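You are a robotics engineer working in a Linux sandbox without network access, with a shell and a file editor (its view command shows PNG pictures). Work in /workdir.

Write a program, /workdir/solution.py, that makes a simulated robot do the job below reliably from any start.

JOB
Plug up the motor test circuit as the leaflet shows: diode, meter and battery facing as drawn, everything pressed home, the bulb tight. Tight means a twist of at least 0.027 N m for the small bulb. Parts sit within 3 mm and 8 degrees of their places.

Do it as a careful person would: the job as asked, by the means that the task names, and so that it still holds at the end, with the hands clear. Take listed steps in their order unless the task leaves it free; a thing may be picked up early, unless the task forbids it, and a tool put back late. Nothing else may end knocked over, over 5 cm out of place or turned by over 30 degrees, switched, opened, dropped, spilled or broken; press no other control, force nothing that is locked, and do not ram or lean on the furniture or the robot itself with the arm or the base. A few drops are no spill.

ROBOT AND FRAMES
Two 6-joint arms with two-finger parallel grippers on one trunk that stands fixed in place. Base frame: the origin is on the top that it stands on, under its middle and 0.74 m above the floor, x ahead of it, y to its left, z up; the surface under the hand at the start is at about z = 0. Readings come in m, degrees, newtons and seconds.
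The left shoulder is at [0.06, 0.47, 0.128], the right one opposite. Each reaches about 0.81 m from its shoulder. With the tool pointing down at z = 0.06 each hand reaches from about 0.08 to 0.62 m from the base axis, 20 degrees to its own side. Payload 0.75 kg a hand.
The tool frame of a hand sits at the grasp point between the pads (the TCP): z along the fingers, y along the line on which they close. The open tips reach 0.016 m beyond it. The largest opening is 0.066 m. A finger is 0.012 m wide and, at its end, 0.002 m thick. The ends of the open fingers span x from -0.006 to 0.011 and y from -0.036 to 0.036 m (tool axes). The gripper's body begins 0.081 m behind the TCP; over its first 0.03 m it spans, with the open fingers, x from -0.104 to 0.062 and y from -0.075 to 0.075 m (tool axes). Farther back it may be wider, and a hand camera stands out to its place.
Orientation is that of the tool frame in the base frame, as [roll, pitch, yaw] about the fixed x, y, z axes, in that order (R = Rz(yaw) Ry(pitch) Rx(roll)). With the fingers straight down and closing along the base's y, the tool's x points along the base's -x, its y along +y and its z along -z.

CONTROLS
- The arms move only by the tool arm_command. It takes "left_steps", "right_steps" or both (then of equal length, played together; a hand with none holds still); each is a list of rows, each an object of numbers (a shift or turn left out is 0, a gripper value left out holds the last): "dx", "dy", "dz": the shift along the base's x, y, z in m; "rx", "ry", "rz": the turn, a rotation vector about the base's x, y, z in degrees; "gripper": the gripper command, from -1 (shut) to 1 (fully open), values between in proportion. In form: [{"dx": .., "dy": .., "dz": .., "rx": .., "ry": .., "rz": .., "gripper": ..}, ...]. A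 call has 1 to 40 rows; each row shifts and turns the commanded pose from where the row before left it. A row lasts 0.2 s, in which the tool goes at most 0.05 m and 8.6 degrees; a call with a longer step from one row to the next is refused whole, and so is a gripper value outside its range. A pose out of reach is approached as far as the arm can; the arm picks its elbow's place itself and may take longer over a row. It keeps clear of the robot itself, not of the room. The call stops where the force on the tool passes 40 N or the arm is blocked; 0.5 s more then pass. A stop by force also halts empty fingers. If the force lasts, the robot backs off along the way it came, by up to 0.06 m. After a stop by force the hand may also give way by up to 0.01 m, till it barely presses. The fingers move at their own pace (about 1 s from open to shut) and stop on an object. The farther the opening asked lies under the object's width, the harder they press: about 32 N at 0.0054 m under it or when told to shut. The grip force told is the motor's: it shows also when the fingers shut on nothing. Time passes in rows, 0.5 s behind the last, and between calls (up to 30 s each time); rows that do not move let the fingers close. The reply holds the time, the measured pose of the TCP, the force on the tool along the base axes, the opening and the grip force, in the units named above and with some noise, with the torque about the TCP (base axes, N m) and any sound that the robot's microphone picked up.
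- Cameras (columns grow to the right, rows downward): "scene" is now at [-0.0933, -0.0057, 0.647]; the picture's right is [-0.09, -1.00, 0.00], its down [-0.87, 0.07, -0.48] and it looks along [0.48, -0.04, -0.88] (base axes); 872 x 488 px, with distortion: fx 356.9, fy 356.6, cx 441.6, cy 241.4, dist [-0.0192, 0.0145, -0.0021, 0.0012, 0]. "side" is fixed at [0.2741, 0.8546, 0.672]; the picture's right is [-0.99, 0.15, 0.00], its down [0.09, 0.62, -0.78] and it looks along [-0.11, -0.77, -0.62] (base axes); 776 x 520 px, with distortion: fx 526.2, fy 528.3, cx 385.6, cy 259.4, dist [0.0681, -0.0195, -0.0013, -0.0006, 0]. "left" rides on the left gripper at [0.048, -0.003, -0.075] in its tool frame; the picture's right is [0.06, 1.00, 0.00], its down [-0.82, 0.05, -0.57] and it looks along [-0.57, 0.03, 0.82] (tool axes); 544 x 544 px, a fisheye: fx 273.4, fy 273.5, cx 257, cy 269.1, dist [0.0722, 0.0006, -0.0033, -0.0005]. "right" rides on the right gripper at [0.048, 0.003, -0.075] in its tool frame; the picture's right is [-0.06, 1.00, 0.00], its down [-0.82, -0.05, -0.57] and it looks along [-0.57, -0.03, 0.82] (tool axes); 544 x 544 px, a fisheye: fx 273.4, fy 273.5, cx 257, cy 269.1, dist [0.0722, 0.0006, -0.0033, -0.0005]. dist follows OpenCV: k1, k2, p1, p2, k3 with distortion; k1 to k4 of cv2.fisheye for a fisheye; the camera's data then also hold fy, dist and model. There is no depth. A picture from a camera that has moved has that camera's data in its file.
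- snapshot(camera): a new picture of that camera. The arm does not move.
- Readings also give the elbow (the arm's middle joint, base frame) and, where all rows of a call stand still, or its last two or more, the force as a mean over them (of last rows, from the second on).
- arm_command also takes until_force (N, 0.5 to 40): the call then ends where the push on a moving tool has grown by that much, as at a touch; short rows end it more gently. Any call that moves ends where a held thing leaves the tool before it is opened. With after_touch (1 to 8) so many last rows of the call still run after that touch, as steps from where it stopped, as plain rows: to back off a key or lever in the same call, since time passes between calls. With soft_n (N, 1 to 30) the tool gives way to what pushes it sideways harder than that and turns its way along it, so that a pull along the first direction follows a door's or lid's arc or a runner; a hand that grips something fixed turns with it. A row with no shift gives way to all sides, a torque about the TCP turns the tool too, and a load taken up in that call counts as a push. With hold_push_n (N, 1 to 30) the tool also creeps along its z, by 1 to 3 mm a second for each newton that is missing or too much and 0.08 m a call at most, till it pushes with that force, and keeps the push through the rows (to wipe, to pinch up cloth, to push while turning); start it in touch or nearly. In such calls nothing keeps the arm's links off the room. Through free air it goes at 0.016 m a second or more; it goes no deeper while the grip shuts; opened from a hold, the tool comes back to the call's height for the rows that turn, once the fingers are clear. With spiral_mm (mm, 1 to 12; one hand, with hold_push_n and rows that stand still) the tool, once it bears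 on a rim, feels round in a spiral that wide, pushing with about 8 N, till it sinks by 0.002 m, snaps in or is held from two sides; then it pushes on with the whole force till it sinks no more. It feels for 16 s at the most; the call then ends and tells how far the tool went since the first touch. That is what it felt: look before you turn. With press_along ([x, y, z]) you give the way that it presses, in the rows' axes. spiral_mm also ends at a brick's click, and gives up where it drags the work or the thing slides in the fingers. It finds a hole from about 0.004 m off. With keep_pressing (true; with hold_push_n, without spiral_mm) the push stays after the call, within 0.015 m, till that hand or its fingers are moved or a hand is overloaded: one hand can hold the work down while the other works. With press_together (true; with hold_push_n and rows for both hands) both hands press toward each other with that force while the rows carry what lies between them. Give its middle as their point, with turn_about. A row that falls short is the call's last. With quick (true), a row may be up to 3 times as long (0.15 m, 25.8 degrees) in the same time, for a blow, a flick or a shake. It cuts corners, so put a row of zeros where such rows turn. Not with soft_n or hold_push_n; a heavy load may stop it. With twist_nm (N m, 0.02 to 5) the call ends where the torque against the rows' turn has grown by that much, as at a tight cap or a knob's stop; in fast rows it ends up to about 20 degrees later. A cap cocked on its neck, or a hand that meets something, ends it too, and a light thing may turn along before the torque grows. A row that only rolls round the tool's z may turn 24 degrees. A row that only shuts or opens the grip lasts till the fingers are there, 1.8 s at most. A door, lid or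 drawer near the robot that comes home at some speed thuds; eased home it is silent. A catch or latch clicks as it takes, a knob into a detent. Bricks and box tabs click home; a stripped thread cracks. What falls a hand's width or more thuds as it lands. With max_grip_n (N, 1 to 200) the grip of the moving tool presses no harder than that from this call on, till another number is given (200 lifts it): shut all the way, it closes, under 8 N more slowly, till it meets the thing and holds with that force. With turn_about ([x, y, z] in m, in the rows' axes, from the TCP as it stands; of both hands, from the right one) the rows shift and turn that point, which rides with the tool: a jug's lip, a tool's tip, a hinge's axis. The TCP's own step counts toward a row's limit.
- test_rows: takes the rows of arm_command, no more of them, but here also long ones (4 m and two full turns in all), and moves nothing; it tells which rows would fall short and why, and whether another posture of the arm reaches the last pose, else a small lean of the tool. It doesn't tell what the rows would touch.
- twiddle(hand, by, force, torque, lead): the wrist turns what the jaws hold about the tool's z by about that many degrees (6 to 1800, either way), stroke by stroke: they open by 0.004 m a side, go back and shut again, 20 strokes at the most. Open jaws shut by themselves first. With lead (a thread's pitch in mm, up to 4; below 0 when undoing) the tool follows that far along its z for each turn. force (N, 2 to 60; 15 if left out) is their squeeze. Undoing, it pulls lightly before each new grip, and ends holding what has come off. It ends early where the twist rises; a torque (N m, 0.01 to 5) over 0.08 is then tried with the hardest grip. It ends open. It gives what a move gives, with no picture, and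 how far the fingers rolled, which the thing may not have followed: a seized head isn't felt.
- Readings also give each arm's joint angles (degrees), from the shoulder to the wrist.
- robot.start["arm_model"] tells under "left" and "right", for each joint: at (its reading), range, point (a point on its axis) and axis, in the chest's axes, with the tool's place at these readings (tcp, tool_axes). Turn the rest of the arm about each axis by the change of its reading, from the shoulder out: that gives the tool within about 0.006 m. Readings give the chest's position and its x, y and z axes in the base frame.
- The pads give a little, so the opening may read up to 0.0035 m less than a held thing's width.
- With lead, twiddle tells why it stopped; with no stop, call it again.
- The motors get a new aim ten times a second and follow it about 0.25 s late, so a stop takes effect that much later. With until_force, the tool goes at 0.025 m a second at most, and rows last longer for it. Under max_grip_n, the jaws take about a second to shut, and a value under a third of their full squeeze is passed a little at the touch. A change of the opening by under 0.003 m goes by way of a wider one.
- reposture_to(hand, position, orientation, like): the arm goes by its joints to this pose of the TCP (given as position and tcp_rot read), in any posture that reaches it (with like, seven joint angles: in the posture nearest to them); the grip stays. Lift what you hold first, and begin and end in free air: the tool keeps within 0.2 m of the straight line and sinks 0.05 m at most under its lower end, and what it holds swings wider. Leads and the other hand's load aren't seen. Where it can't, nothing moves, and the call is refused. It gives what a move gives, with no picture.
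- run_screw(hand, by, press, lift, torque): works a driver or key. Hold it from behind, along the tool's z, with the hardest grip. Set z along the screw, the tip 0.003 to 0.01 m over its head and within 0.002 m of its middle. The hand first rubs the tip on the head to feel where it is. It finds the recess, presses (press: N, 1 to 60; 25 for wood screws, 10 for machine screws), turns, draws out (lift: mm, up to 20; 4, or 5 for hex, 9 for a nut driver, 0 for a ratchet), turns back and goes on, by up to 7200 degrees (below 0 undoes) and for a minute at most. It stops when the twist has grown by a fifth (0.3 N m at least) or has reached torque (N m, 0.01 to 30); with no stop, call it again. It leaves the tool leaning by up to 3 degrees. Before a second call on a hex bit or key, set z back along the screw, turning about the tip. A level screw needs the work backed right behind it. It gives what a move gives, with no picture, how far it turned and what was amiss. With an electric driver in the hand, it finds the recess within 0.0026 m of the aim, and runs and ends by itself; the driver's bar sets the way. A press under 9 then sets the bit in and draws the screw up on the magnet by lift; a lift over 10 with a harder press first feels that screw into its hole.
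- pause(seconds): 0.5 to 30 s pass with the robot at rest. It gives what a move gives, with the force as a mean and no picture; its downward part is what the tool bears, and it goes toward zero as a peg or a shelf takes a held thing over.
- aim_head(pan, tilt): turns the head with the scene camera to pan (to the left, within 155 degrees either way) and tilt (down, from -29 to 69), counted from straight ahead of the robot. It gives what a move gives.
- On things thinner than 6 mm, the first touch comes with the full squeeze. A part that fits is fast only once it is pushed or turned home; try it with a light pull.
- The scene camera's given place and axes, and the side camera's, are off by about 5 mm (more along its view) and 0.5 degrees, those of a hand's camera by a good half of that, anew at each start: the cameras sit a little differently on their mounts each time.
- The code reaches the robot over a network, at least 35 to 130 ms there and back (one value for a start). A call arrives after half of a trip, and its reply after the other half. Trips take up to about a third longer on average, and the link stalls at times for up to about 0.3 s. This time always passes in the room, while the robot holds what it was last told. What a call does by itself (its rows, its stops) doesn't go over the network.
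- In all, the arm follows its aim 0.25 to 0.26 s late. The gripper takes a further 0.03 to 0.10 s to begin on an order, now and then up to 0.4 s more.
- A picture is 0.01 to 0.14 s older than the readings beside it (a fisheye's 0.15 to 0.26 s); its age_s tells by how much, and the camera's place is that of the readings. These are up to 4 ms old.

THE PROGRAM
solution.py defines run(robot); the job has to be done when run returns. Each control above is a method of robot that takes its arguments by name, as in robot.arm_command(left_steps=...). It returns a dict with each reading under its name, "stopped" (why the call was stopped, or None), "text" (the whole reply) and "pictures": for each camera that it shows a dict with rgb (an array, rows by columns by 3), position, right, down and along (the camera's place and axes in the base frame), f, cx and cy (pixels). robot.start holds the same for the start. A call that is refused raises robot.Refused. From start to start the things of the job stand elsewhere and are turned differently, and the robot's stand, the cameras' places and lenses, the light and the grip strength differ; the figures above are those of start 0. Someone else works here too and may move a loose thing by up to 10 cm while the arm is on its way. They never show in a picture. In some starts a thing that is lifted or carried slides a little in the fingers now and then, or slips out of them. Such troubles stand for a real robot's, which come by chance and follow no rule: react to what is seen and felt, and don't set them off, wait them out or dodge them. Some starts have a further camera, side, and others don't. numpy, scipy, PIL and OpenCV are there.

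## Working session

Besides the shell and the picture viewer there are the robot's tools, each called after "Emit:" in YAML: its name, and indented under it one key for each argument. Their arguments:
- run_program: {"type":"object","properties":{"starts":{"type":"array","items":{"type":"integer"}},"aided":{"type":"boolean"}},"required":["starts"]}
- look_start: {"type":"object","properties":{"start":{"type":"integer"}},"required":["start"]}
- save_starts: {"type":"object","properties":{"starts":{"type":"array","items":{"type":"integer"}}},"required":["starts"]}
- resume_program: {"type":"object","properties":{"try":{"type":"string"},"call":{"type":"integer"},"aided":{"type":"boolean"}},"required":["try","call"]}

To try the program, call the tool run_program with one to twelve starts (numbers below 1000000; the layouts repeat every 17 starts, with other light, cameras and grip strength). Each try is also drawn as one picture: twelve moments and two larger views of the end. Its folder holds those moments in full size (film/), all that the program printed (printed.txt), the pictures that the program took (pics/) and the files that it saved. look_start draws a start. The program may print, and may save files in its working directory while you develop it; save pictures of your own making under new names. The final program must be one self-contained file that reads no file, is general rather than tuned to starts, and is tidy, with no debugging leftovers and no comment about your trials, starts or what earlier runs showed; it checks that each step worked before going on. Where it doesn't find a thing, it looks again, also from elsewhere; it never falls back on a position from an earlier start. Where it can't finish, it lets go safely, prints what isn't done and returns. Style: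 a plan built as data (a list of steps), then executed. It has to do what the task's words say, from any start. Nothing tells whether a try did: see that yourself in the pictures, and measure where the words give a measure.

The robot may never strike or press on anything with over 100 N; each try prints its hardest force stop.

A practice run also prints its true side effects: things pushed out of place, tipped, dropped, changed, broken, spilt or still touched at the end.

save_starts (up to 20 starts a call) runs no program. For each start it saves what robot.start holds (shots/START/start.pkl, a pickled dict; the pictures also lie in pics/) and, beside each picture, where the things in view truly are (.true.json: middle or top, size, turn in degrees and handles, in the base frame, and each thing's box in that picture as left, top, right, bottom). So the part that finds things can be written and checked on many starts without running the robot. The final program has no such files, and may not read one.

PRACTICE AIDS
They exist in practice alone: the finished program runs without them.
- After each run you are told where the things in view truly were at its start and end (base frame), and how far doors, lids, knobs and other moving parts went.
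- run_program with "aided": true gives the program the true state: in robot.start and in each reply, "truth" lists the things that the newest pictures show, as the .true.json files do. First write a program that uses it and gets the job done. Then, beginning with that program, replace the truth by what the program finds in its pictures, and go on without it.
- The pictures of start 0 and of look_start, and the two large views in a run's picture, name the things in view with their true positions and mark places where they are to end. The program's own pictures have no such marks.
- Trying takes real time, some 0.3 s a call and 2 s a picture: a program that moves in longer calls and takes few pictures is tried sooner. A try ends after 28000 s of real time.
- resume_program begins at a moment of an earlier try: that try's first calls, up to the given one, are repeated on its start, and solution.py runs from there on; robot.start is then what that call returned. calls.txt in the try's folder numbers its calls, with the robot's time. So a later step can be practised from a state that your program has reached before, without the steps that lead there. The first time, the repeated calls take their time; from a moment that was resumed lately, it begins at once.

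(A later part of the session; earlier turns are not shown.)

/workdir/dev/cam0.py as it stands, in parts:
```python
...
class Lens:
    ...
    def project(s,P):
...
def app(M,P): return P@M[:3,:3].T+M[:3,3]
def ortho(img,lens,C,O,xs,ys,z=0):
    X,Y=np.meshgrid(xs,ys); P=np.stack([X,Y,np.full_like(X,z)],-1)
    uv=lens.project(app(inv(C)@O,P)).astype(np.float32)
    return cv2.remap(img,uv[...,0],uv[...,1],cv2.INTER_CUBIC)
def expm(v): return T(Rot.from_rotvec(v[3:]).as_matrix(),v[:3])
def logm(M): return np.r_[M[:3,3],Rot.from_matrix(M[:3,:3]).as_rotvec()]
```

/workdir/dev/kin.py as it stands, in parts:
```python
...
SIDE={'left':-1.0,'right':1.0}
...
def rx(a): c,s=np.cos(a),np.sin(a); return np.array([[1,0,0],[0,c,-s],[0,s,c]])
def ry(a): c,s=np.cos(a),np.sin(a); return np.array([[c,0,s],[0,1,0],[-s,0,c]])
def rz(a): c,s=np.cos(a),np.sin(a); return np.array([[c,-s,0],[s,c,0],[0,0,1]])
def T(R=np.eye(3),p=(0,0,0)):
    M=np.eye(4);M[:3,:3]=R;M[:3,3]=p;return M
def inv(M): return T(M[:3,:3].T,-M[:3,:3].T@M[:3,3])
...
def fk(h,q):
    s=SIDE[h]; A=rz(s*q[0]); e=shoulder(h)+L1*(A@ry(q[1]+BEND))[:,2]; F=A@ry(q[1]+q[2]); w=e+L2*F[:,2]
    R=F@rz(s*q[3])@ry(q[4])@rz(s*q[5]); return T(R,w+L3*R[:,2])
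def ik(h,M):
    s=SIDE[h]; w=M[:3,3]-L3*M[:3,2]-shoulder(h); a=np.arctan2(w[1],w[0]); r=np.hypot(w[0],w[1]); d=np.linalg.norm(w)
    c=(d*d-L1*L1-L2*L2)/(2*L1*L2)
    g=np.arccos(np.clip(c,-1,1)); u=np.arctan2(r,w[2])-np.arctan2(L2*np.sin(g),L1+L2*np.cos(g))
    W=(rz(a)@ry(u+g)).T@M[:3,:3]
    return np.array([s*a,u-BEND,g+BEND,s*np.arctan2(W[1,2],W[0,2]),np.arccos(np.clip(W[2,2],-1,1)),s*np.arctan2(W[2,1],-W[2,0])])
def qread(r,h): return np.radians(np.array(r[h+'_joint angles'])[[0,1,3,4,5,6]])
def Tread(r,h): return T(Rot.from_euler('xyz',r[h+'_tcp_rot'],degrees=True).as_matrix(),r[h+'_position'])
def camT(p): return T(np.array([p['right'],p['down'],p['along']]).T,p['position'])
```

View /workdir/v/a.png

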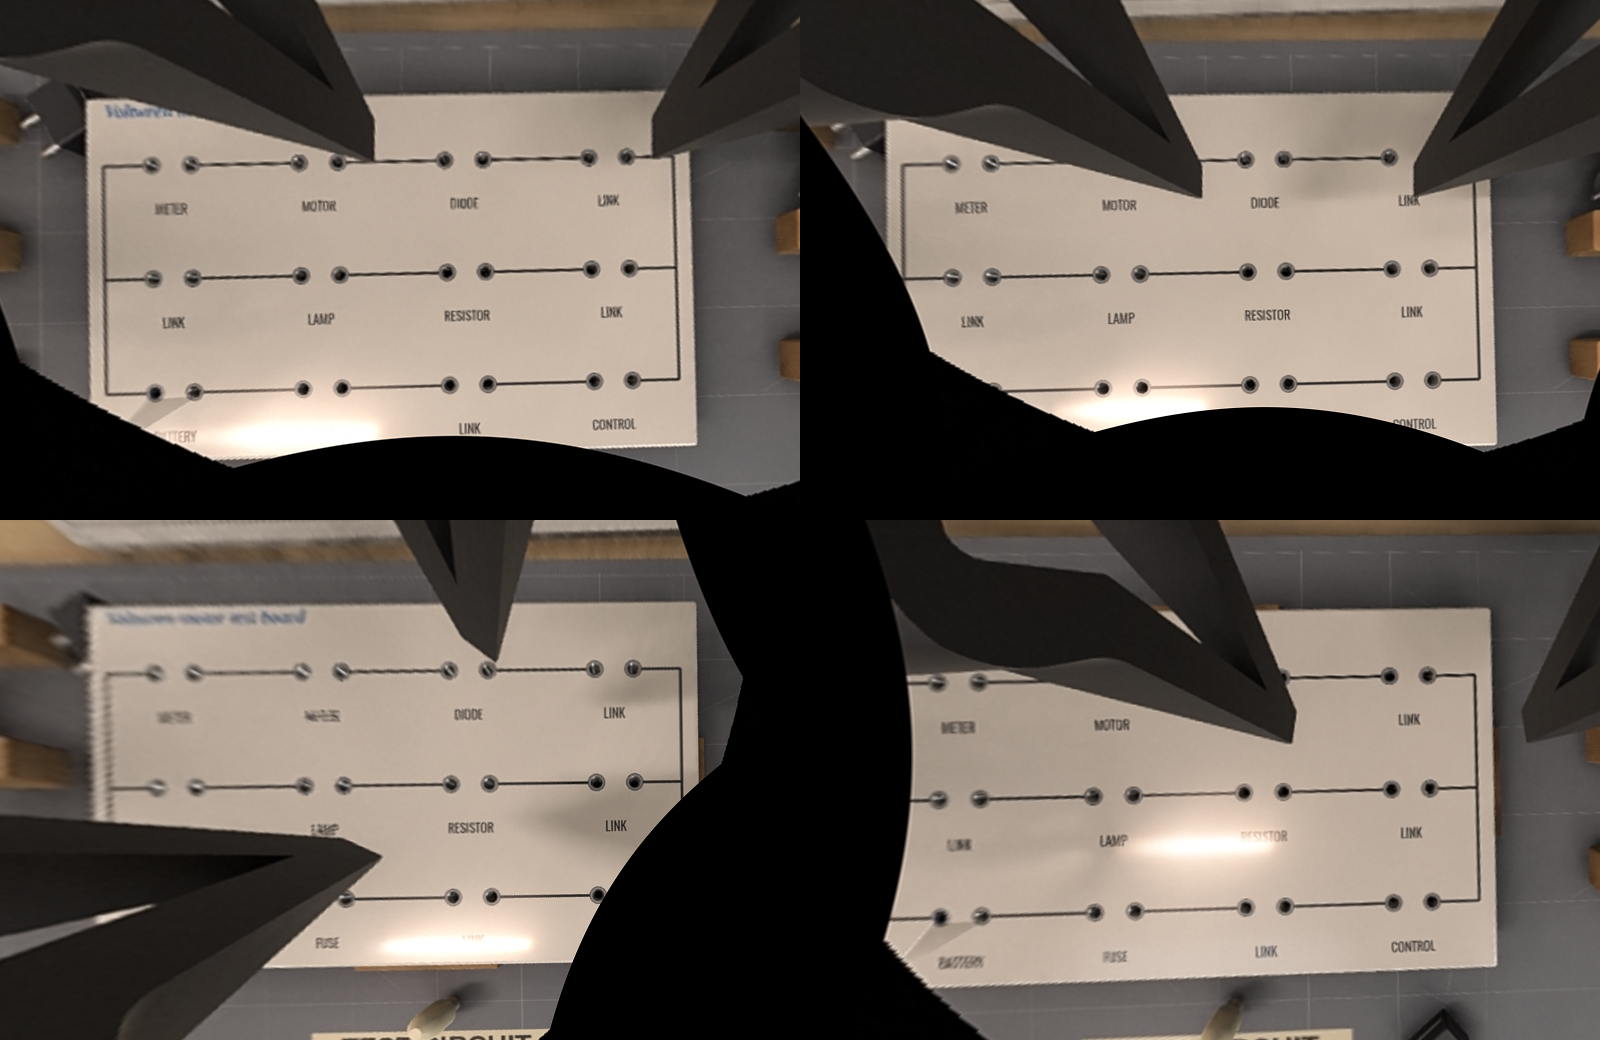

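```bash
cd /workdir; cat > dev/bd0.py <<'E'
from cam0 import *
from scipy.optimize import least_squares
def socks(cp=.072,rp=.056,hp=.0095): return np.array([[(c-1.5)*cp+d*hp,(1-r)*rp,0] for r in range(3) for c in range(4) for d in(-1,1)])
S=socks()
def ink(p,C,O,res=.0005):
    g=cv2.cvtColor(p['rgb'],cv2.COLOR_RGB2GRAY).astype(np.float32)
    xs=np.arange(-.2,.2,res);ys=np.arange(-.14,.14,res)
    o=ortho(g,Lens(p),C,O,xs,ys)
    bg=cv2.morphologyEx(cv2.GaussianBlur(o,(0,0),1),cv2.MORPH_CLOSE,cv2.getStructuringElement(2,(25,25)))
    return np.clip((1-o/np.maximum(bg,1))/.3,0,1)*(bg>0.5*np.percentile(bg,90)),o
def template():
    t=np.zeros((560*4,800*4),np.uint8);f=lambda P:(int(round((P[0]+.2)*8000+1.5)),int(round((P[1]+.14)*8000+1.5)))
    for r in range(3):
        s=S[r*8:r*8+8];e=[[-.142,s[0,1]]]+list(s)+[[.142,s[0,1]]]
        for i in range(0,10,2):cv2.line(t,f(e[i]),f(e[i+1]),255,11)
    for x in(-.142,.142):cv2.line(t,f([x,-.056]),f([x,.056]),255,11)
    for s in S:cv2.circle(t,f(s),33,255,-1)
    return cv2.GaussianBlur(cv2.resize(t,(800,560),interpolation=cv2.INTER_AREA).astype(np.float32)/255,(0,0),.7)
TP=template()
def reg(p,O,C=None):
    C=camT(p) if C is None else C;lens=Lens(p)
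    I,_=ink(p,C,O); m=cv2.matchTemplate(cv2.GaussianBlur(I,(0,0),5),cv2.GaussianBlur(TP,(0,0),5)[80:-80,80:-80],cv2.TM_CCORR); j,i=np.unravel_index(m.argmax(),m.shape)
    C=O@T(p=[-(i-80)*.0005,-(j-80)*.0005,0])@inv(O)@C
    for rad in(16,8,3,3):
        I,_=ink(p,C,O);idx=[];uv=[]
        for k,s in enumerate(S):
            a,b=int(round((s[0]+.2)*2000)),int(round((s[1]+.14)*2000))
            m=cv2.matchTemplate(I[b-14-rad:b+15+rad,a-14-rad:a+15+rad],TP[b-14:b+15,a-14:a+15],cv2.TM_CCOEFF_NORMED); j,i=np.unravel_index(m.argmax(),m.shape)
            if m[j,i]<(.7 if rad>3 else .85) or not(0<i<2*rad and 0<j<2*rad):continue
            sub=lambda a,b,c:(a-c)/(2*(a-2*b+c))
            d=np.array([i-rad+sub(*m[j,i-1:i+2]),j-rad+sub(*m[j-1:j+2,i]),0])*.0005
            idx.append(k);uv.append(lens.project(app(inv(C)@O,s+d)))
        if len(idx)<5:return None
        uv=np.array(uv)
        f=lambda v:(lens.project(app(inv(C@expm(v))@O,S[idx]))-uv).ravel()
        r=least_squares(f,np.zeros(6),loss='soft_l1',f_scale=.5);C=C@expm(r.x)
    return C,idx,uv,np.sqrt(np.mean(r.fun**2))
E
cat > /tmp/a.py <<'E'
import sys; sys.path.insert(0,'dev')
from bd0 import *
import pickle
np.set_printoptions(suppress=True,linewidth=200)
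O=T(rz(-np.pi/2),[0.34,0,0.036])
out=[]
for st in (0,3):
  L=pickle.load(open(f'runs/005_start{st}/log.pkl','rb'))
  for x in L:
    p=x['pic'];r=reg(p,O);h=x['cam']
    if r is None:print('fail');continue
    C,idx,uv,e=r;Tr=Tread(x['r'],h);Tt=C@inv(camT(p))@Tr
    out.append((st,h,Tr,camT(p),C,idx,uv,x['r']))
    print(st,h,len(idx),round(e,2),'dp',np.round((Tt[:3,3]-Tr[:3,3])*1000,1),'dR',np.round(Rot.from_matrix(Tt[:3,:3]@Tr[:3,:3].T).as_rotvec(degrees=True),1),'dq',np.round(np.degrees(ik(h,Tt)-ik(h,Tr)),1),'cam',np.round(logm(inv(Tr)@camT(p))[:3]*1000,1))
pickle.dump(out,open('/tmp/reg.pkl','wb'))
E
python3 /tmp/a.py
```

```text
0 right 17 0.09 dp [ 4.5 -2.1 -0.6] dR [-0.9 -0.6 -1.2] dq [-0.2  0.5 -0.7 -1.   0.6  1.3] cam [ 47.4   3.6 -75.2]
0 right 16 0.11 dp [ 4.3 -2.3  8.9] dR [-0.8 -0.5 -1.2] dq [-0.2 -0.1 -1.7 -1.   2.1  1.3] cam [ 47.3   3.8 -74.2]
0 right 15 0.24 dp [ 4.5 -2.  -0.5] dR [-0.8 -0.4 -1.1] dq [-0.2  0.5 -0.7 -0.9  0.6  1.2] cam [ 47.4   3.5 -75.1]
0 right 13 0.11 dp [ 4.6 -1.8 -0.4] dR [-0.8 -0.6 -1.2] dq [-0.2  0.5 -0.7 -1.   0.5  1.2] cam [ 47.4   3.7 -74.7]
0 right 14 0.12 dp [ 4.6 -2.3 -2. ] dR [-0.8 -0.5 -1.2] dq [-0.2  0.5 -0.4 -0.9  0.2  1.2] cam [ 47.7   4.  -75.3]
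0 right 15 0.11 dp [ 4.4 -2.2 -1.6] dR [-0.9 -0.6 -1.2] dq [-0.2  0.5 -0.4 -1.   0.3  1.3] cam [ 47.5   3.6 -75.3]
0 right 16 0.09 dp [ 4.4 -2.  -2.9] dR [-0.9 -0.6 -1.2] dq [-0.2  0.6 -0.4 -1.   0.1  1.2] cam [ 47.5   3.6 -75.1]
0 right 17 0.09 dp [ 4.1 -2.6  0.5] dR [-1.1 -0.4 -1.2] dq [-0.2  0.5 -0.9 -1.   1.   1.3] cam [ 47.5   3.5 -75.2]
0 right 16 0.1 dp [ 4.5 -2.1  1. ] dR [-1.  -0.4 -1.2] dq [-0.2  0.6 -1.1 -1.   1.1  1.3] cam [ 47.7   3.7 -74.9]
0 right 15 0.1 dp [ 4.5 -2.1  1.2] dR [-1.  -0.4 -1.2] dq [-0.2  0.5 -1.1 -1.   1.1  1.2] cam [ 47.6   3.8 -74.7]
0 right 15 0.12 dp [ 4.4 -2.  -0.6] dR [-0.9 -0.5 -1.2] dq [-0.2  0.5 -0.7 -1.   0.6  1.2] cam [ 47.6   3.7 -74.8]
0 right 14 0.11 dp [ 3.6 -1.7 -0.2] dR [-0.9 -0.5 -1.2] dq [-0.1  0.4 -0.6 -1.   0.6  1.3] cam [ 47.4   3.7 -75.1]
0 right 14 0.1 dp [ 4.2 -2.2 -0.6] dR [-0.9 -0.5 -1.2] dq [-0.2  0.5 -0.7 -1.   0.6  1.3] cam [ 47.3   3.7 -75.1]
0 right 14 0.12 dp [ 4.5 -2.4 -0.6] dR [-0.9 -0.5 -1.2] dq [-0.2  0.5 -0.6 -1.   0.6  1.3] cam [ 47.4   3.7 -75. ]
0 right 15 0.19 dp [ 4.7 -2.4 -0.3] dR [-0.8 -0.5 -1.2] dq [-0.3  0.5 -0.7 -0.9  0.6  1.2] cam [ 47.5   3.7 -74.7]
0 right 14 0.1 dp [ 4.8 -2.3 -0.4] dR [-0.9 -0.5 -1.2] dq [-0.2  0.5 -0.7 -1.   0.6  1.2] cam [ 47.5   3.7 -74.9]
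0 right 14 0.11 dp [ 4.7 -2.3 -0.5] dR [-0.9 -0.5 -1.2] dq [-0.2  0.5 -0.8 -1.   0.7  1.2] cam [ 47.6   3.7 -75. ]
0 right 14 0.1 dp [ 4.5 -2.1 -0.5] dR [-0.9 -0.5 -1.2] dq [-0.2  0.5 -0.8 -1.   0.7  1.2] cam [ 47.6   3.6 -75. ]
0 right 14 0.11 dp [ 4.8 -1.4  0.6] dR [-0.8 -0.6 -1.2] dq [-0.2  0.5 -0.9 -1.   0.7  1.3] cam [ 47.3   3.5 -75.1]
0 right 14 0.12 dp [ 3.7 -1.3 -0.4] dR [-0.8 -0.5 -1.1] dq [-0.1  0.5 -0.8 -0.9  0.6  1.3] cam [ 47.    3.4 -74.9]
0 right 13 0.11 dp [ 4.3 -2.2 -0.2] dR [-0.9 -0.5 -1.2] dq [-0.2  0.5 -0.7 -1.   0.7  1.3] cam [ 47.5   3.8 -75.1]
0 right 18 0.15 dp [ 4.8 -3.9 -1. ] dR [-1.1 -0.9 -1. ] dq [-0.2  0.2 -0.2 -1.2  0.3  0.9] cam [ 47.9   3.7 -75. ]
0 right 21 0.08 dp [-0.6 -0.1 -1.1] dR [-0.8  1.  -0.7] dq [ 0.1  0.5 -0.6 -0.2  0.9  1.4] cam [ 46.8   2.4 -74.8]
0 right 20 0.08 dp [ 1.8 -0.2 -1.5] dR [-1.  -0.3 -1.5] dq [ 0.   2.1 -3.8 -0.5  2.2  1.6] cam [ 46.7   3.2 -74.8]
0 right 21 0.09 dp [ 2.5  0.6 -0.2] dR [-0.5  0.1 -1.1] dq [-0.1  0.6 -0.8 -0.3  0.6  1.2] cam [ 46.8   3.1 -75.1]
0 right 16 0.13 dp [ 2.7 -0.6 -0.6] dR [-0.7 -0.6 -1.2] dq [ 0.   0.4 -0.5 -0.8  0.3  1.3] cam [ 46.9   3.6 -75.1]
0 right 18 0.12 dp [-0.1 -1.1 -0.1] dR [-1.4  0.3 -1.1] dq [ 0.1  0.4 -0.6 -0.3  0.9  1.6] cam [ 46.8   2.5 -75.2]
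0 right 18 0.07 dp [-1.3 -1.   0.4] dR [-1.1 -0.3 -1.5] dq [ 0.1  0.6 -1.  -0.2  1.2  1.6] cam [ 46.7   2.1 -75.5]
0 right 16 0.12 dp [-0.7 -0.8 -0.4] dR [-1.2  0.9 -0.7] dq [ 0.1  0.5 -0.8 -0.4  1.3  1.5] cam [ 46.8   2.4 -74.5]
0 right 16 0.09 dp [ 5.3 -2.2  1.4] dR [-0.2 -1.2 -0.9] dq [-0.3  0.1 -0.2 -1.2  0.1  1. ] cam [ 48.    4.  -74.8]
0 right 21 0.18 dp [ 3.8 -2.1 -1.4] dR [-1.  -0.3 -1.2] dq [-0.1  0.4 -0.5 -1.1  0.4  1.4] cam [ 47.4   3.7 -74.9]
0 right 13 0.27 dp [-0.9 -0.8  0.7] dR [-1.5  0.8 -0.8] dq [ 0.1  0.5 -0.7 -0.1  1.2  1.8] cam [ 47.    1.8 -75.1]
0 right 17 0.08 dp [ 2.3  0.4 -0.5] dR [-0.3  0.2 -1. ] dq [-0.1  0.6 -0.8 -0.2  0.6  0.9] cam [ 47.    2.9 -74.9]
0 left 23 0.07 dp [-1.5 11.5  0.9] dR [2.5 2.4 1.4] dq [-1.   0.4 -0.   0.4  3.   0.2] cam [ 47.2  -1.8 -75.2]
0 left 12 0.1 dp [ 2.9  8.8 -3.5] dR [2.4 2.9 1.5] dq [-1.3  2.  -2.2  0.7  3.9 -0.3] cam [ 46.9  -3.3 -75.3]
0 left 22 0.09 dp [-1.  11.4 -3.3] dR [2.2 2.8 0.4] dq [-1.1  0.5 -0.   0.8  3.1 -0. ] cam [ 47.7  -1.7 -74.7]
0 left 21 0.12 dp [ 0.5 10.1 -6.5] dR [2.5 2.6 1.1] dq [-0.9  1.1 -0.9  0.6  3.3  0.2] cam [ 46.6  -2.  -75.1]
0 left 15 0.07 dp [ 2.7 10.8 -1.4] dR [3.  3.  0.6] dq [-1.2  3.2 -4.7  0.4  5.8 -0.5] cam [ 46.7  -4.  -75.3]
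0 left 15 0.07 dp [ 0.6  4.2 -4.4] dR [2.  3.4 0.4] dq [-1.   2.  -2.1  0.7  4.   0.3] cam [ 46.6  -3.  -75.2]
0 left 22 0.09 dp [-0.7  7.3 -4.7] dR [2.3 2.9 0.4] dq [-0.9  1.1 -0.9  0.7  3.3  0.3] cam [ 46.8  -2.2 -74.9]
0 left 18 0.07 dp [ 4.4 15.6 -7.3] dR [2.4 1.9 2.6] dq [-1.7  0.5  0.5  0.7  2.1 -0. ] cam [ 47.4  -1.9 -74.8]
0 left 23 0.09 dp [ 0.8 13.9 -4.8] dR [2.4 2.4 1.4] dq [-1.2  0.3  0.4  0.6  2.6  0. ] cam [ 47.4  -1.8 -74.9]
0 left 20 0.1 dp [ 4.5  8.1 -1.4] dR [2.5 2.9 0.7] dq [-1.3  2.4 -4.   0.9  5.3 -0.4] cam [ 46.9  -3.6 -74.6]
0 left 17 0.17 dp [ 5.9  9.5 -6.8] dR [2.4 2.7 1.9] dq [-1.5  2.2 -2.7  1.1  4.  -0.4] cam [ 46.7  -3.4 -74.9]
0 left 8 0.1 dp [ 2.9 10.3 -3.7] dR [2.4 2.1 2.3] dq [-1.2  1.6 -1.6  0.5  3.4  0.1] cam [ 46.4  -3.4 -75.2]
3 right 20 0.09 dp [ 0.9 -0.7  2.8] dR [-0.2 -0.3 -0.2] dq [ 0.  -0.1 -0.4 -0.3  0.5  0.2] cam [ 48.1   3.8 -74.7]
3 right 18 0.22 dp [ 0.7 -0.8 10.3] dR [-0.2 -0.3 -0.2] dq [ 0.  -0.5 -1.2 -0.4  1.7  0.3] cam [ 48.    4.2 -74.2]
3 right 16 0.29 dp [ 0.7 -0.5  2.5] dR [-0.2 -0.2 -0.2] dq [ 0.  -0.1 -0.3 -0.3  0.5  0.3] cam [ 47.8   3.7 -74.8]
3 right 14 0.1 dp [ 1.4 -0.4  2.4] dR [-0.1 -0.3 -0.1] dq [-0.  -0.1 -0.4 -0.3  0.4  0.2] cam [ 48.2   3.9 -75.1]
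3 right 15 0.21 dp [ 1.  -0.5  1.2] dR [ 0.1 -0.4 -0.1] dq [-0.  -0.2  0.2 -0.3 -0.3  0.2] cam [ 47.9   4.1 -75. ]
3 right 15 0.09 dp [ 1.1 -0.4  0.8] dR [-0.1 -0.2 -0.1] dq [-0.   0.  -0.2 -0.3  0.1  0.2] cam [ 48.4   3.5 -74.9]
3 right 16 0.11 dp [ 0.7 -0.7  0.8] dR [-0.2 -0.3 -0.2] dq [ 0.  -0.1 -0.  -0.4  0.1  0.3] cam [ 48.1   3.9 -74.9]
3 right 17 0.1 dp [ 0.8 -1.   3.7] dR [-0.4 -0.1 -0.2] dq [-0.  -0.1 -0.6 -0.3  0.9  0.2] cam [ 47.9   4.  -74.7]
3 right 17 0.11 dp [ 0.6 -1.   3.4] dR [-0.4 -0.1 -0.2] dq [-0.  -0.1 -0.5 -0.3  0.8  0.3] cam [ 47.9   4.  -74.9]
3 right 16 0.13 dp [ 0.5 -0.8  4.1] dR [-0.3 -0.1 -0.2] dq [ 0.  -0.1 -0.6 -0.3  0.9  0.3] cam [ 47.7   3.9 -75. ]
3 right 15 0.1 dp [ 0.4 -0.3  2.4] dR [-0.2 -0.2 -0.1] dq [ 0.1 -0.1 -0.4 -0.3  0.5  0.3] cam [ 47.8   3.9 -75.1]
3 right 16 0.12 dp [ 0.5 -0.5  2.9] dR [-0.2 -0.3 -0.2] dq [ 0.1 -0.2 -0.3 -0.4  0.5  0.3] cam [ 48.    3.9 -74.7]
3 right 16 0.12 dp [ 0.9 -0.8  2.8] dR [-0.2 -0.2 -0.1] dq [-0.  -0.1 -0.3 -0.3  0.5  0.2] cam [ 48.3   4.  -74.6]
3 right 15 0.13 dp [ 1.1 -0.9  2.6] dR [-0.1 -0.3 -0.2] dq [-0.  -0.2 -0.2 -0.3  0.3  0.2] cam [ 48.1   4.  -74.7]
3 right 15 0.18 dp [ 1.2 -0.7  3. ] dR [-0.  -0.4 -0.1] dq [-0.  -0.3 -0.2 -0.3  0.2  0.2] cam [ 47.9   4.1 -74.9]
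3 right 15 0.17 dp [ 0.7 -0.8  2.4] dR [-0.1 -0.4 -0.1] dq [ 0.  -0.3 -0.1 -0.4  0.2  0.3] cam [ 47.8   4.  -75.1]
3 right 16 0.26 dp [ 0.9 -0.9  2.4] dR [-0.2 -0.3 -0.2] dq [-0.  -0.2 -0.2 -0.4  0.4  0.2] cam [ 47.9   3.7 -74.9]
3 right 16 0.2 dp [ 0.8 -0.6  2.7] dR [-0.2 -0.2 -0.2] dq [ 0.  -0.1 -0.4 -0.4  0.5  0.3] cam [ 47.9   3.7 -74.9]
3 right 16 0.22 dp [ 0.8 -0.4  2.7] dR [-0.2 -0.2 -0.1] dq [ 0.  -0.1 -0.4 -0.3  0.5  0.2] cam [ 48.2   3.9 -75. ]
3 right 14 0.1 dp [ 1.2 -0.3  3.2] dR [-0.2 -0.2 -0.1] dq [-0.  -0.1 -0.5 -0.3  0.6  0.2] cam [ 47.9   3.9 -74.8]
3 right 14 0.1 dp [ 1.  -0.4  3.2] dR [-0.3 -0.1 -0.1] dq [-0.  -0.  -0.6 -0.3  0.7  0.2] cam [ 47.8   3.9 -75. ]
3 right 18 0.11 dp [ 1.  -1.2  2.4] dR [-0.1 -0.3 -0.1] dq [-0.  -0.2 -0.1 -0.3  0.2  0.1] cam [ 48.2   4.  -74.9]
3 right 23 0.08 dp [ 0.1 -2.2  1.4] dR [-0.5  0.1 -0.3] dq [-0.1 -0.2 -0.1 -0.5  0.5  0.7] cam [ 46.7   2.5 -74.4]
3 right 20 0.07 dp [ 0.1 -0.4  1.7] dR [-0.3 -0.3 -0.4] dq [ 0.1  0.5 -1.2 -0.3  0.8  0.4] cam [ 46.7   3.5 -75. ]
3 right 22 0.07 dp [ 1.4 -0.2  3.3] dR [-0.4 -0.1 -0.1] dq [-0.1  0.1 -0.9 -0.3  1.   0.2] cam [ 47.1   3.7 -74.6]
3 right 16 0.28 dp [ 0.  -0.7  2.1] dR [-0.3 -0.3 -0.1] dq [ 0.1 -0.1 -0.2 -0.4  0.3  0.2] cam [ 47.    3.9 -75.3]
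3 right 18 0.12 dp [ 0.8 -1.2  2.2] dR [-0.6 -0.2 -0.2] dq [ 0.   0.1 -0.6 -0.4  0.7  0.5] cam [ 46.6   2.5 -74.6]
3 right 19 0.08 dp [-0.7  0.5  2.8] dR [-0.2 -0.2 -0.2] dq [ 0.2  0.4 -1.4 -0.2  1.   0.3] cam [ 46.4   2.5 -75. ]
3 right 19 0.11 dp [ 1.6 -1.5  1.7] dR [-0.7  0.   0.1] dq [-0.1  0.2 -0.8 -0.6  1.   0.4] cam [ 46.6   2.9 -74.4]
3 right 16 0.08 dp [-0.1  0.   2.8] dR [ 0.1 -0.4  0. ] dq [ 0.2 -0.3 -0.1 -0.4  0.2  0.2] cam [ 48.2   3.8 -75. ]
3 right 20 0.07 dp [ 0.7 -1.7  2. ] dR [-0.5 -0.5 -0.1] dq [ 0.1 -0.2 -0.1 -0.8  0.4  0.4] cam [ 47.8   3.9 -74.6]
3 right 12 0.26 dp [ 1.8 -1.   1.7] dR [-0.6  0.1 -0.1] dq [-0.1  0.4 -1.  -0.3  0.9  0.5] cam [ 46.6   2.6 -74.7]
3 right 17 0.09 dp [ 0.  -0.9  2.6] dR [-0.1  0.2 -0.1] dq [-0.1 -0.1 -0.3  0.1  0.6 -0.1] cam [ 46.5   4.  -74.7]
3 left 22 0.08 dp [-1.5 -0.5  0.8] dR [ 0.3 -0.8  0.4] dq [ 0.4 -0.3  0.4 -0.5 -0.2  0.9] cam [ 47.3  -1.3 -75.4]
3 left 11 0.15 dp [-0.7 -0.6  1. ] dR [ 0.5 -0.2  0.4] dq [ 0.2  0.3 -0.6 -0.3  0.6  0.6] cam [ 46.3  -3.2 -75. ]
3 left 21 0.07 dp [-1.4  0.4  0.4] dR [ 0.1 -0.5  0.7] dq [ 0.3 -0.6  0.8 -0.5 -0.7  0.9] cam [ 48.2  -1.3 -75.5]
3 left 21 0.11 dp [-1.9 -0.   1.3] dR [ 0.2 -0.5  0.6] dq [ 0.4 -0.4  0.4 -0.7 -0.1  1. ] cam [ 47.1  -1.6 -74.7]
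3 left 16 0.09 dp [-0.7 -0.8  0.9] dR [ 0.5 -0.2  0.5] dq [ 0.2  0.7 -1.4 -0.3  1.   0.7] cam [ 46.1  -3.3 -75.6]
3 left 17 0.17 dp [-0.7  0.1  0.7] dR [ 0.6 -0.1  0.4] dq [ 0.3 -0.  -0.2 -0.7  0.3  1.1] cam [ 46.4  -2.6 -75.4]
3 left 22 0.13 dp [-1.5  0.3  0.6] dR [ 0.4 -0.4  0.6] dq [ 0.4 -0.3  0.2 -0.7 -0.2  1.3] cam [ 46.7  -1.4 -75.3]
3 left 17 0.05 dp [-1.9 -0.4  1. ] dR [-0.2 -0.5  0.5] dq [ 0.4 -0.3  0.3 -0.5 -0.   1.2] cam [ 48.2  -1.8 -74.6]
3 left 22 0.08 dp [-1.8  0.3  1.5] dR [ 0.  -0.8  0.5] dq [ 0.4 -0.7  0.9 -0.7 -0.6  1. ] cam [ 48.1  -1.4 -74.8]
3 left 20 0.1 dp [-1.2 -0.3  1. ] dR [ 0.4 -0.   0.5] dq [ 0.2  0.2 -0.5 -0.3  0.6  0.7] cam [ 46.3  -3.4 -75.1]
3 left 18 0.1 dp [-1.8 -0.7  1. ] dR [ 0.2 -0.1  0.5] dq [ 0.3  0.1 -0.3 -0.2  0.5  0.8] cam [ 46.3  -3.4 -74.9]
3 left 9 0.07 dp [-1.5 -1.9  2.1] dR [ 0.3 -0.7  0.5] dq [ 0.5  0.2 -0.6 -0.6  0.6  1. ] cam [ 46.4  -2.7 -74.5]
```

```bash
cd /workdir; cat > /tmp/a.py <<'E'
import sys; sys.path.insert(0,'dev')
from bd0 import *
import pickle
np.set_printoptions(suppress=True,linewidth=200,precision=2)
out=pickle.load(open('/tmp/reg.pkl','rb'))
for st in (0,3):
  for h in('right','left'):
    o=[x for x in out if x[0]==st and x[1]==h][-12:]
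    X0=inv(o[0][2])@o[0][3]
    print(st,h)
    if st==0:
      for x in o:
        X=inv(x[2])@x[3]; print(X[:3,3]*1000,np.degrees(logm(X@inv(X0))[3:]),'fk-read',(fk(h,qread(x[7],h))-x[2])[:3,3]*1000,np.degrees(qread(x[7],h)), (x[3][:3,3]-app(x[2],np.array([.0475,.003*SIDE[h],-.075])))*1000)
    for mode in (0,1):
      def f(v):
        r=[]
        for x in o:
            q=ik(h,x[2]);X=X0 if mode==0 else inv(x[2])@x[3]
            C=fk(h,q+v[:6])@X@expm(v[6:12]); e=logm(inv(C)@x[4]); r.append(np.r_[C[:3,:3]@e[:3]*1000,np.degrees(C[:3,:3]@e[3:])*3])
        return np.r_[np.ravel(r),v[:6]*20,v[6:9]*200,v[9:]*100]
      r=least_squares(f,np.zeros(12),loss='soft_l1');R=r.fun[:72].reshape(-1,6);print('dq',np.degrees(r.x[:6]),'dX',r.x[6:9]*1000,np.degrees(r.x[9:]),'rms',np.sqrt((R**2).mean(0))/[1,1,1,3,3,3])
L=pickle.load(open('runs/005_start0/log.pkl','rb'))
a=np.array([x['pic']['rgb'] for x in L if x['cam']=='right'][-12:])
cv2.imwrite('v/a.png',cv2.resize(np.hstack([a.max(0),np.median(a,0).astype(np.uint8)])[:,:,::-1],None,fx=1.5,fy=1.5))
E
python3 /tmp/a.py
```

```text
0 right
[ 47.87   3.71 -75.  ] [ 0. -0. -0.] fk-read [-0.09  0.02 -0.38] [54.7 35.9 60.7  1.6 90.5 72. ] [-0.14  0.79 -0.05]
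[ 46.75   2.39 -74.83] [ 0.06 -0.13 -0.02] fk-read [-0.11 -0.12 -0.74] [ 42.8  17.4  85.8  27.1  67.9 -67.4] [0.44 0.86 0.15]
[ 46.68   3.21 -74.79] [ 0.01 -0.11  0.04] fk-read [ 0.17 -0.11  0.06] [ 53.7  50.6  23.2   4.6 119.2  -5.9] [ 0.16  0.78 -0.36]
[ 46.79   3.06 -75.1 ] [ 0.03 -0.08  0.02] fk-read [-0.05  0.16 -0.28] [ 56.   13.5  90.4   4.6  70.1 -17.3] [0.16 0.68 0.19]
[ 46.93   3.55 -75.08] [-0.   -0.13  0.05] fk-read [ 0.31 -0.13 -0.38] [52.6 28.3 64.5  0.2 93.9 13.8] [0.1  0.79 0.  ]
[ 46.83   2.55 -75.15] [ 0.07 -0.14  0.  ] fk-read [-0.03  0.04 -0.68] [ 48.7  30.7  61.2  21.2 101.4 -69.5] [0.13 0.79 0.17]
[ 46.72   2.15 -75.53] [ 0.04 -0.17 -0.05] fk-read [-0.13  0.25 -0.32] [ 57.   53.5  25.3  -3.2 125.9 -59.2] [ 0.5   1.17 -0.01]
[ 46.81   2.38 -74.48] [ 0.01 -0.16  0.05] fk-read [-0.17 -0.17 -0.5 ] [ 40.1  24.8  81.1  24.9  78.9 -78.9] [ 0.16  1.   -0.32]
[ 48.     4.04 -74.83] [ 0.15 -0.09  0.08] fk-read [-0.39  0.03 -0.43] [ 63.9  16.6  90.4 -22.9  73.9  79.3] [-0.22  1.06 -0.45]
[ 47.41   3.73 -74.92] [ 0.   -0.11  0.07] fk-read [ 0.06 -0.1   0.  ] [51.5 18.5 80.2 12.6 70.9 37.6] [-0.05  0.72  0.13]
[ 46.96   1.83 -75.12] [ 0.04 -0.14  0.01] fk-read [-0.09  0.07 -0.58] [ 40.   29.9  70.   26.1 100.7 -83.7] [ 0.67  1.1  -0.13]
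[ 46.96   2.89 -74.9 ] [ 0.07 -0.14  0.02] fk-read [-0.12 -0.12 -0.61] [56.9 11.7 94.5 -6.7 63.5 -3.5] [0.35 0.44 0.01]
dq [ 0.03  0.41 -0.42 -0.77  0.76  1.32] dX [-0.5   2.39  1.43] [-0.54  0.18  0.19] rms [0.37 0.31 0.51 0.09 0.1  0.11]
dq [-0.02  0.25 -0.26 -0.83  0.77  1.26] dX [0.41 1.77 1.58] [-0.43  0.24  0.22] rms [0.4  0.29 0.33 0.1  0.11 0.12]
0 left
[ 47.15  -1.75 -75.15] [-0.  0.  0.] fk-read [ 0.09  0.58 -0.64] [ 51.4  36.8  60.2  -3.8 105.9 -37.6] [ 1.25 -0.31 -0.21]
[ 46.93  -3.28 -75.26] [ 0.05  0.01 -0.1 ] fk-read [ 0.16 -0.14 -0.64] [ 50.7  29.4  62.4  -6.3 100.2  47.7] [ 0.56 -0.35  0.15]
[ 47.68  -1.68 -74.7 ] [ 0.07  0.02 -0.04] fk-read [-0.15  0.3  -0.42] [ 52.   25.5  68.   13.5  85.  -67.4] [ 1.18 -0.53 -0.42]
[ 46.57  -1.97 -75.06] [ 0.07  0.03 -0.08] fk-read [ 0.24  0.11 -0.04] [ 54.6  31.1  59.1  -0.9  82.4 -17.6] [ 1.26 -0.56  0.22]
[ 46.66  -3.98 -75.35] [ 0.13 -0.02 -0.12] fk-read [-0.4  -0.25 -0.51] [ 52.9  45.9  31.4  -0.2 121.2  62.5] [ 1.02 -0.86 -0.07]
[ 46.59  -2.98 -75.23] [ 0.02  0.09 -0.04] fk-read [0.25 0.01 0.12] [45.9 10.3 96.3 16.2 66.  22.1] [ 0.89 -0.2   0.22]
[ 46.77  -2.2  -74.88] [ 0.04  0.05 -0.09] fk-read [-0.25  0.51 -0.22] [ 53.9  15.1  87.7  16.5  67.8 -13.8] [ 1.03 -0.32 -0.15]
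[ 47.37  -1.88 -74.76] [-0.   -0.03 -0.06] fk-read [-0.05  0.23 -0.43] [ 62.3  13.8  91.6 -19.8  70.8 -55.5] [ 0.89 -0.72 -0.01]
[ 47.39  -1.79 -74.86] [ 0.1  -0.03 -0.09] fk-read [ 0.25  0.38 -0.4 ] [ 56.2  34.5  57.3  -4.5  87.9 -59.9] [ 1.04 -0.63 -0.1 ]
[ 46.9   -3.59 -74.57] [-0.09  0.08 -0.13] fk-read [-0.45 -0.11 -0.6 ] [54.6 36.1 58.   2.4 84.4 62.5] [ 0.67 -0.52 -0.42]
[ 46.73  -3.44 -74.92] [-0.02  0.05 -0.03] fk-read [ 0.29  0.09 -0.05] [ 58.4  32.5  59.2 -12.9  83.8  70.1] [ 0.84 -0.29  0.1 ]
[ 46.39  -3.41 -75.24] [-0.03  0.08 -0.08] fk-read [ 0.45  0.16 -0.47] [ 56.   33.4  62.2 -17.2  95.4  35.6] [ 0.87 -0.83  0.11]
dq [-1.51  1.34 -1.6   0.83  3.78 -0.24] dX [-4.78 -1.17  1.42] [0.1  0.14 0.16] rms [0.88 0.95 1.51 0.23 0.26 0.14]
dq [-1.46  1.09 -1.36  0.82  3.76 -0.25] dX [-3.76 -1.18  2.25] [0.09 0.15 0.17] rms [0.85 0.83 1.49 0.24 0.24 0.16]
3 right
dq [ 0.19  0.11 -0.16 -0.44  0.13  0.43] dX [-1.23  2.18 -1.57] [0.02 0.09 0.1 ] rms [0.48 0.29 0.34 0.1  0.14 0.12]
dq [ 0.08 -0.02 -0.04 -0.45  0.17  0.29] dX [-0.19  1.29 -1.69] [-0.01  0.12  0.1 ] rms [0.68 0.38 0.44 0.14 0.15 0.13]
3 left
dq [ 0.11  0.03  0.08 -0.3  -0.2   0.64] dX [-2.41  0.62 -1.46] [0.06 0.29 0.19] rms [0.25 0.25 0.24 0.04 0.11 0.07]
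dq [ 0.23 -0.21  0.32 -0.27 -0.19  0.76] dX [-0.84  0.76 -0.72] [0.08 0.3  0.18] rms [0.33 0.41 0.32 0.05 0.12 0.08]
```

View /workdir/v/a.png

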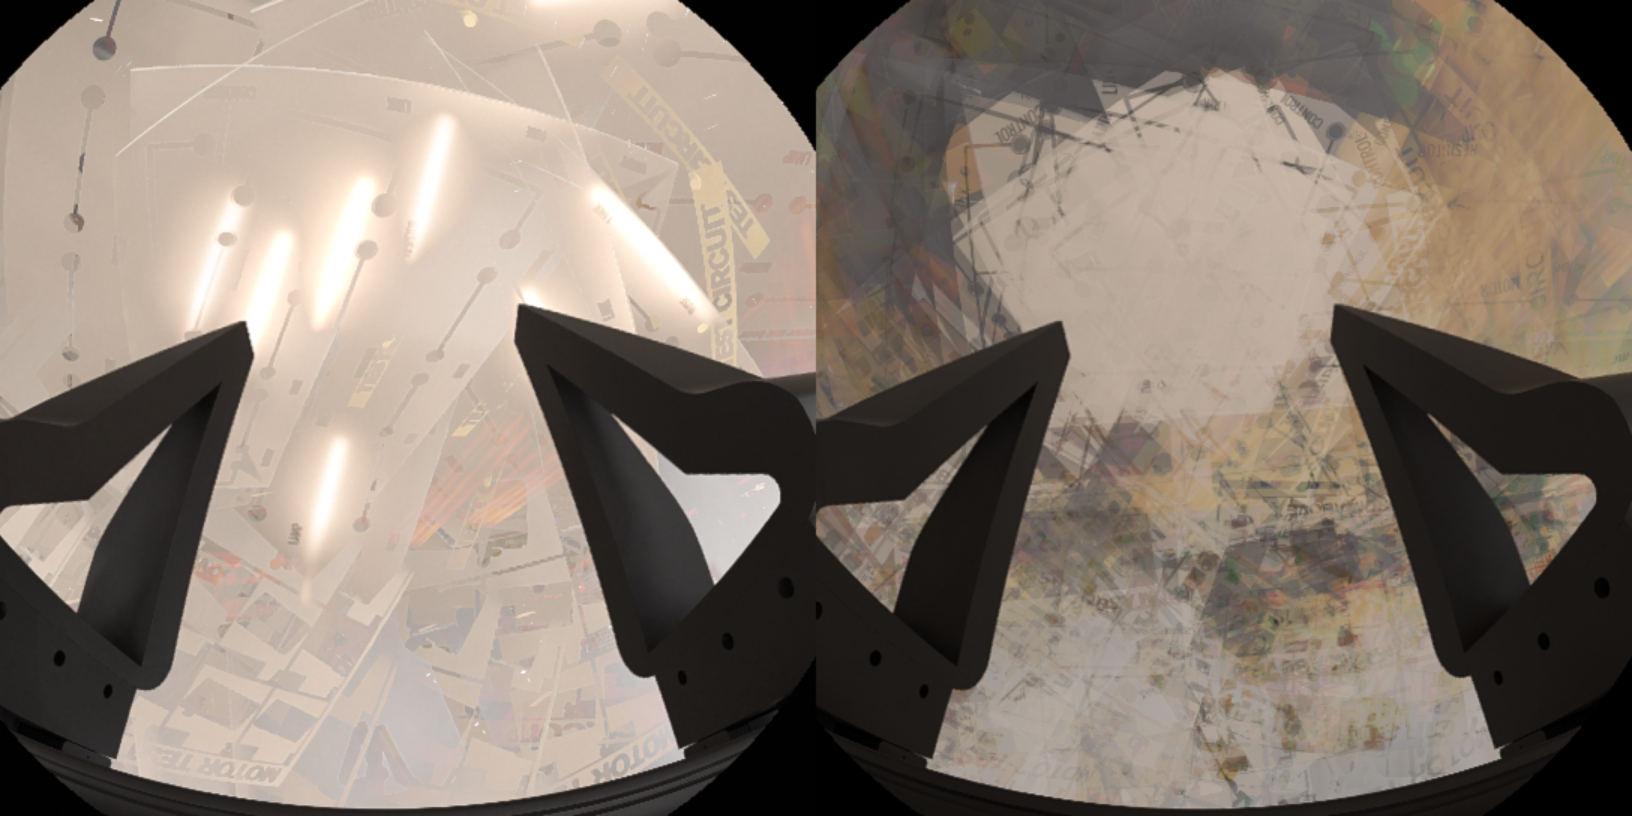

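```bash
cd /workdir; cat > dev/drv.py <<'E'
import time,pickle,json
from cam0 import *
np.set_printoptions(suppress=True,linewidth=200,precision=4)
DN=ry(np.pi); d2r=np.radians
LO=d2r([-175,-104,14,-175,-105,-175]);HI=d2r([175,70,178,175,126,175])
def ok(h,M):
    q=ik(h,M); return np.all(q>LO)and np.all(q<HI-.03) and np.linalg.norm(fk(h,q)[:3,3]-M[:3,3])<1e-4 and q[4]>.2
def row(A,B):
    d=B[:3,3]-A[:3,3];w=Rot.from_matrix(B[:3,:3]@A[:3,:3].T).as_rotvec(degrees=True)
    return dict(dx=d[0],dy=d[1],dz=d[2],rx=w[0],ry=w[1],rz=w[2])
class Drv:
    def __init__(s,robot):
        s.robot=robot;s.r=robot.start;s.cmd={h:Tread(s.r,h) for h in SIDE};s.log=[];s.verbose=True
    def go(s,hold=2,grip=None,lin=False,n=1,speed=1,**t):
        k={a:t.pop(a) for a in list(t) if a not in SIDE}
        if speed>1:k['quick']=True
        while True:
            a={};good=True
            for h,M in t.items():
                A=s.cmd[h]
                if lin: P=[T(A[:3,:3]@Rot.from_rotvec(logm(inv(A)@M)[3:]*u).as_matrix(),A[:3,3]+(M[:3,3]-A[:3,3])*u) for u in np.linspace(0,1,n+1)]
                else:
                    q0,q1=ik(h,A),ik(h,M);P=[A]+[fk(h,q0+(q1-q0)*u) for u in np.linspace(0,1,n+1)[1:]]
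                R=[row(P[i],P[i+1]) for i in range(n)]
                good&=all(np.linalg.norm([x['dx'],x['dy'],x['dz']])<.049*speed and np.linalg.norm([x['rx'],x['ry'],x['rz']])<8.5*speed for x in R)
                R+=[dict(dx=0) for _ in range(hold)]
                if grip is not None:
                    for x in R:x['gripper']=grip
                a[h+'_steps']=R;last=P[-1];t[h]=M
            if good:break
            n+=1
        for i in range(0,n+hold,40):
            s.r=s.robot.arm_command(**{x:v[i:i+40] for x,v in a.items()},**k)
        for h in t:s.cmd[h]=t[h].copy()
        if s.verbose:s.show(*t)
        return s.r
    def show(s,*hs):
        r=s.r
        for h in hs:
            M=Tread(r,h)
            print(round(r['time'],1),h,'at',M[:3,3],'err',np.round((M-s.cmd[h])[:3,3]*1000,1),np.round(Rot.from_matrix(M[:3,:3]@s.cmd[h][:3,:3].T).as_rotvec(degrees=True),1),'F',r[h+'_force'],r[h+'_wrist_torque'],r[h+'_opening'],r[h+'_grasp_force'],r['stopped'] or '',*[l for l in r['text'].split('\n') if not l.startswith(('left_','right_','time','chest','head')) and 'allow a turn' not in l])
    def snap(s,c,tag=None):
        x=s.robot.snapshot(camera=c);p=x['pictures'][c]
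        s.log.append(dict(cam=c,tag=tag,pic={**p,'rgb':cv2.imencode('.png',p['rgb'])[1]},r={k:v for k,v in s.r.items() if k not in('pictures','arm_model')},truth=x.get('truth')))
        return p
    def save(s): pickle.dump(s.log,open('log.pkl','wb'))
def load(f):
    L=pickle.load(open(f,'rb'))
    for x in L:x['pic']['rgb']=cv2.imdecode(x['pic']['rgb'],1)
    return L
E
cat > solution.py <<'E'
import sys; sys.path.insert(0,'/workdir/dev')
from drv import *
def run(robot):
    t0=time.time();b=Drv(robot);tr=robot.start['truth']
    prop=[t for t in tr if 'propeller' in t['name']][0]['centre'];bx,by=prop[0]+.116,prop[1]+.27
    park={h:fk(h,d2r([-10,-30,105,0,100,-10])) for h in SIDE}
    park={h:T(rz(0)@DN,[.27,-SIDE[h]*.52,.30]) for h in SIDE}
    b.go(**park)
    for pan,tilt in((0,62),(25,60),(-25,60)):
        b.r=robot.aim_head(pan=pan,tilt=tilt);b.snap('scene','scene')
    for h in SIDE:
        s=-SIDE[h];y0=by+s*.06 if h=='right' else max(by+.05,.02)
        for (dx,dy,z,yaw,tx,ty) in((.02,.03,.16,0,0,0),(-.02,.02,.13,-s*80,0,0),(0,0,.13,-s*150,0,0),(0,.02,.13,-s*30,-s*25,0),(-.02,.06,.14,-s*30,s*10,-25),(.03,.06,.14,0,0,25)):
            M=T(rx(d2r(tx))@ry(d2r(ty))@rz(d2r(yaw))@DN,[bx+dx,y0+s*dy,z])
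            if ok(h,M): b.go(**{h:M},speed=1.8);b.snap(h,'board')
        for p in([bx+.09,by+s*.25,.17],[bx+.09,s*.40,.17],[bx-.08,s*.36,.17],[bx-.1,by+s*.18,.17]):
            M=T(DN,p)
            if ok(h,M): b.go(**{h:M});b.snap(h,'survey')
        things=[t for t in tr if t['name'] not in('motor test board','circuit leaflet','blue club t-shirt') and (t['centre'][1]>0)==(h=='left')]
        things.sort(key=lambda t:np.arctan2(t['centre'][1]*s-.47,t['centre'][0]))
        yaws=[0,80]
        for t in things:
            c=np.array(t['centre']);head=np.arctan2(c[1]-s*.47,c[0]-.06)
            for i,y in enumerate(yaws):
                for lean in(0,15,30):
                    yaw=head-s*d2r(y)
                    if c[0]>bx+.09 and abs(c[1]-by)<.33:yaw=-s*d2r(95+y)
                    R=rz(head)@ry(d2r(-lean))@rz(yaw-head)@DN
                    M=T(R,c-R@np.array([.02 if y==0 else 0,0,.075 if y==0 else .06]))
                    if ok(h,M) and ik(h,M)[2]<d2r(165):
                        b.go(**{h:M},speed=1.8);b.snap(h,('part',t));break
                else:print('unreachable',t)
            yaws=yaws[::-1]
        M=b.cmd[h].copy();M[2,3]=.2;b.go(**{h:M},hold=0)
        if h=='right':
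            b.go(right=T(ry(d2r(-45))@DN,[bx+.1,by-.11,.14]),speed=1.8);b.snap(h,'leaf');b.go(right=T(DN,[bx,by-.11,.2]))
        b.go(**{h:park[h]},speed=1.8)
    b.save();print('wall',t0,time.time()-t0)
E
```

```text
(no output)
```

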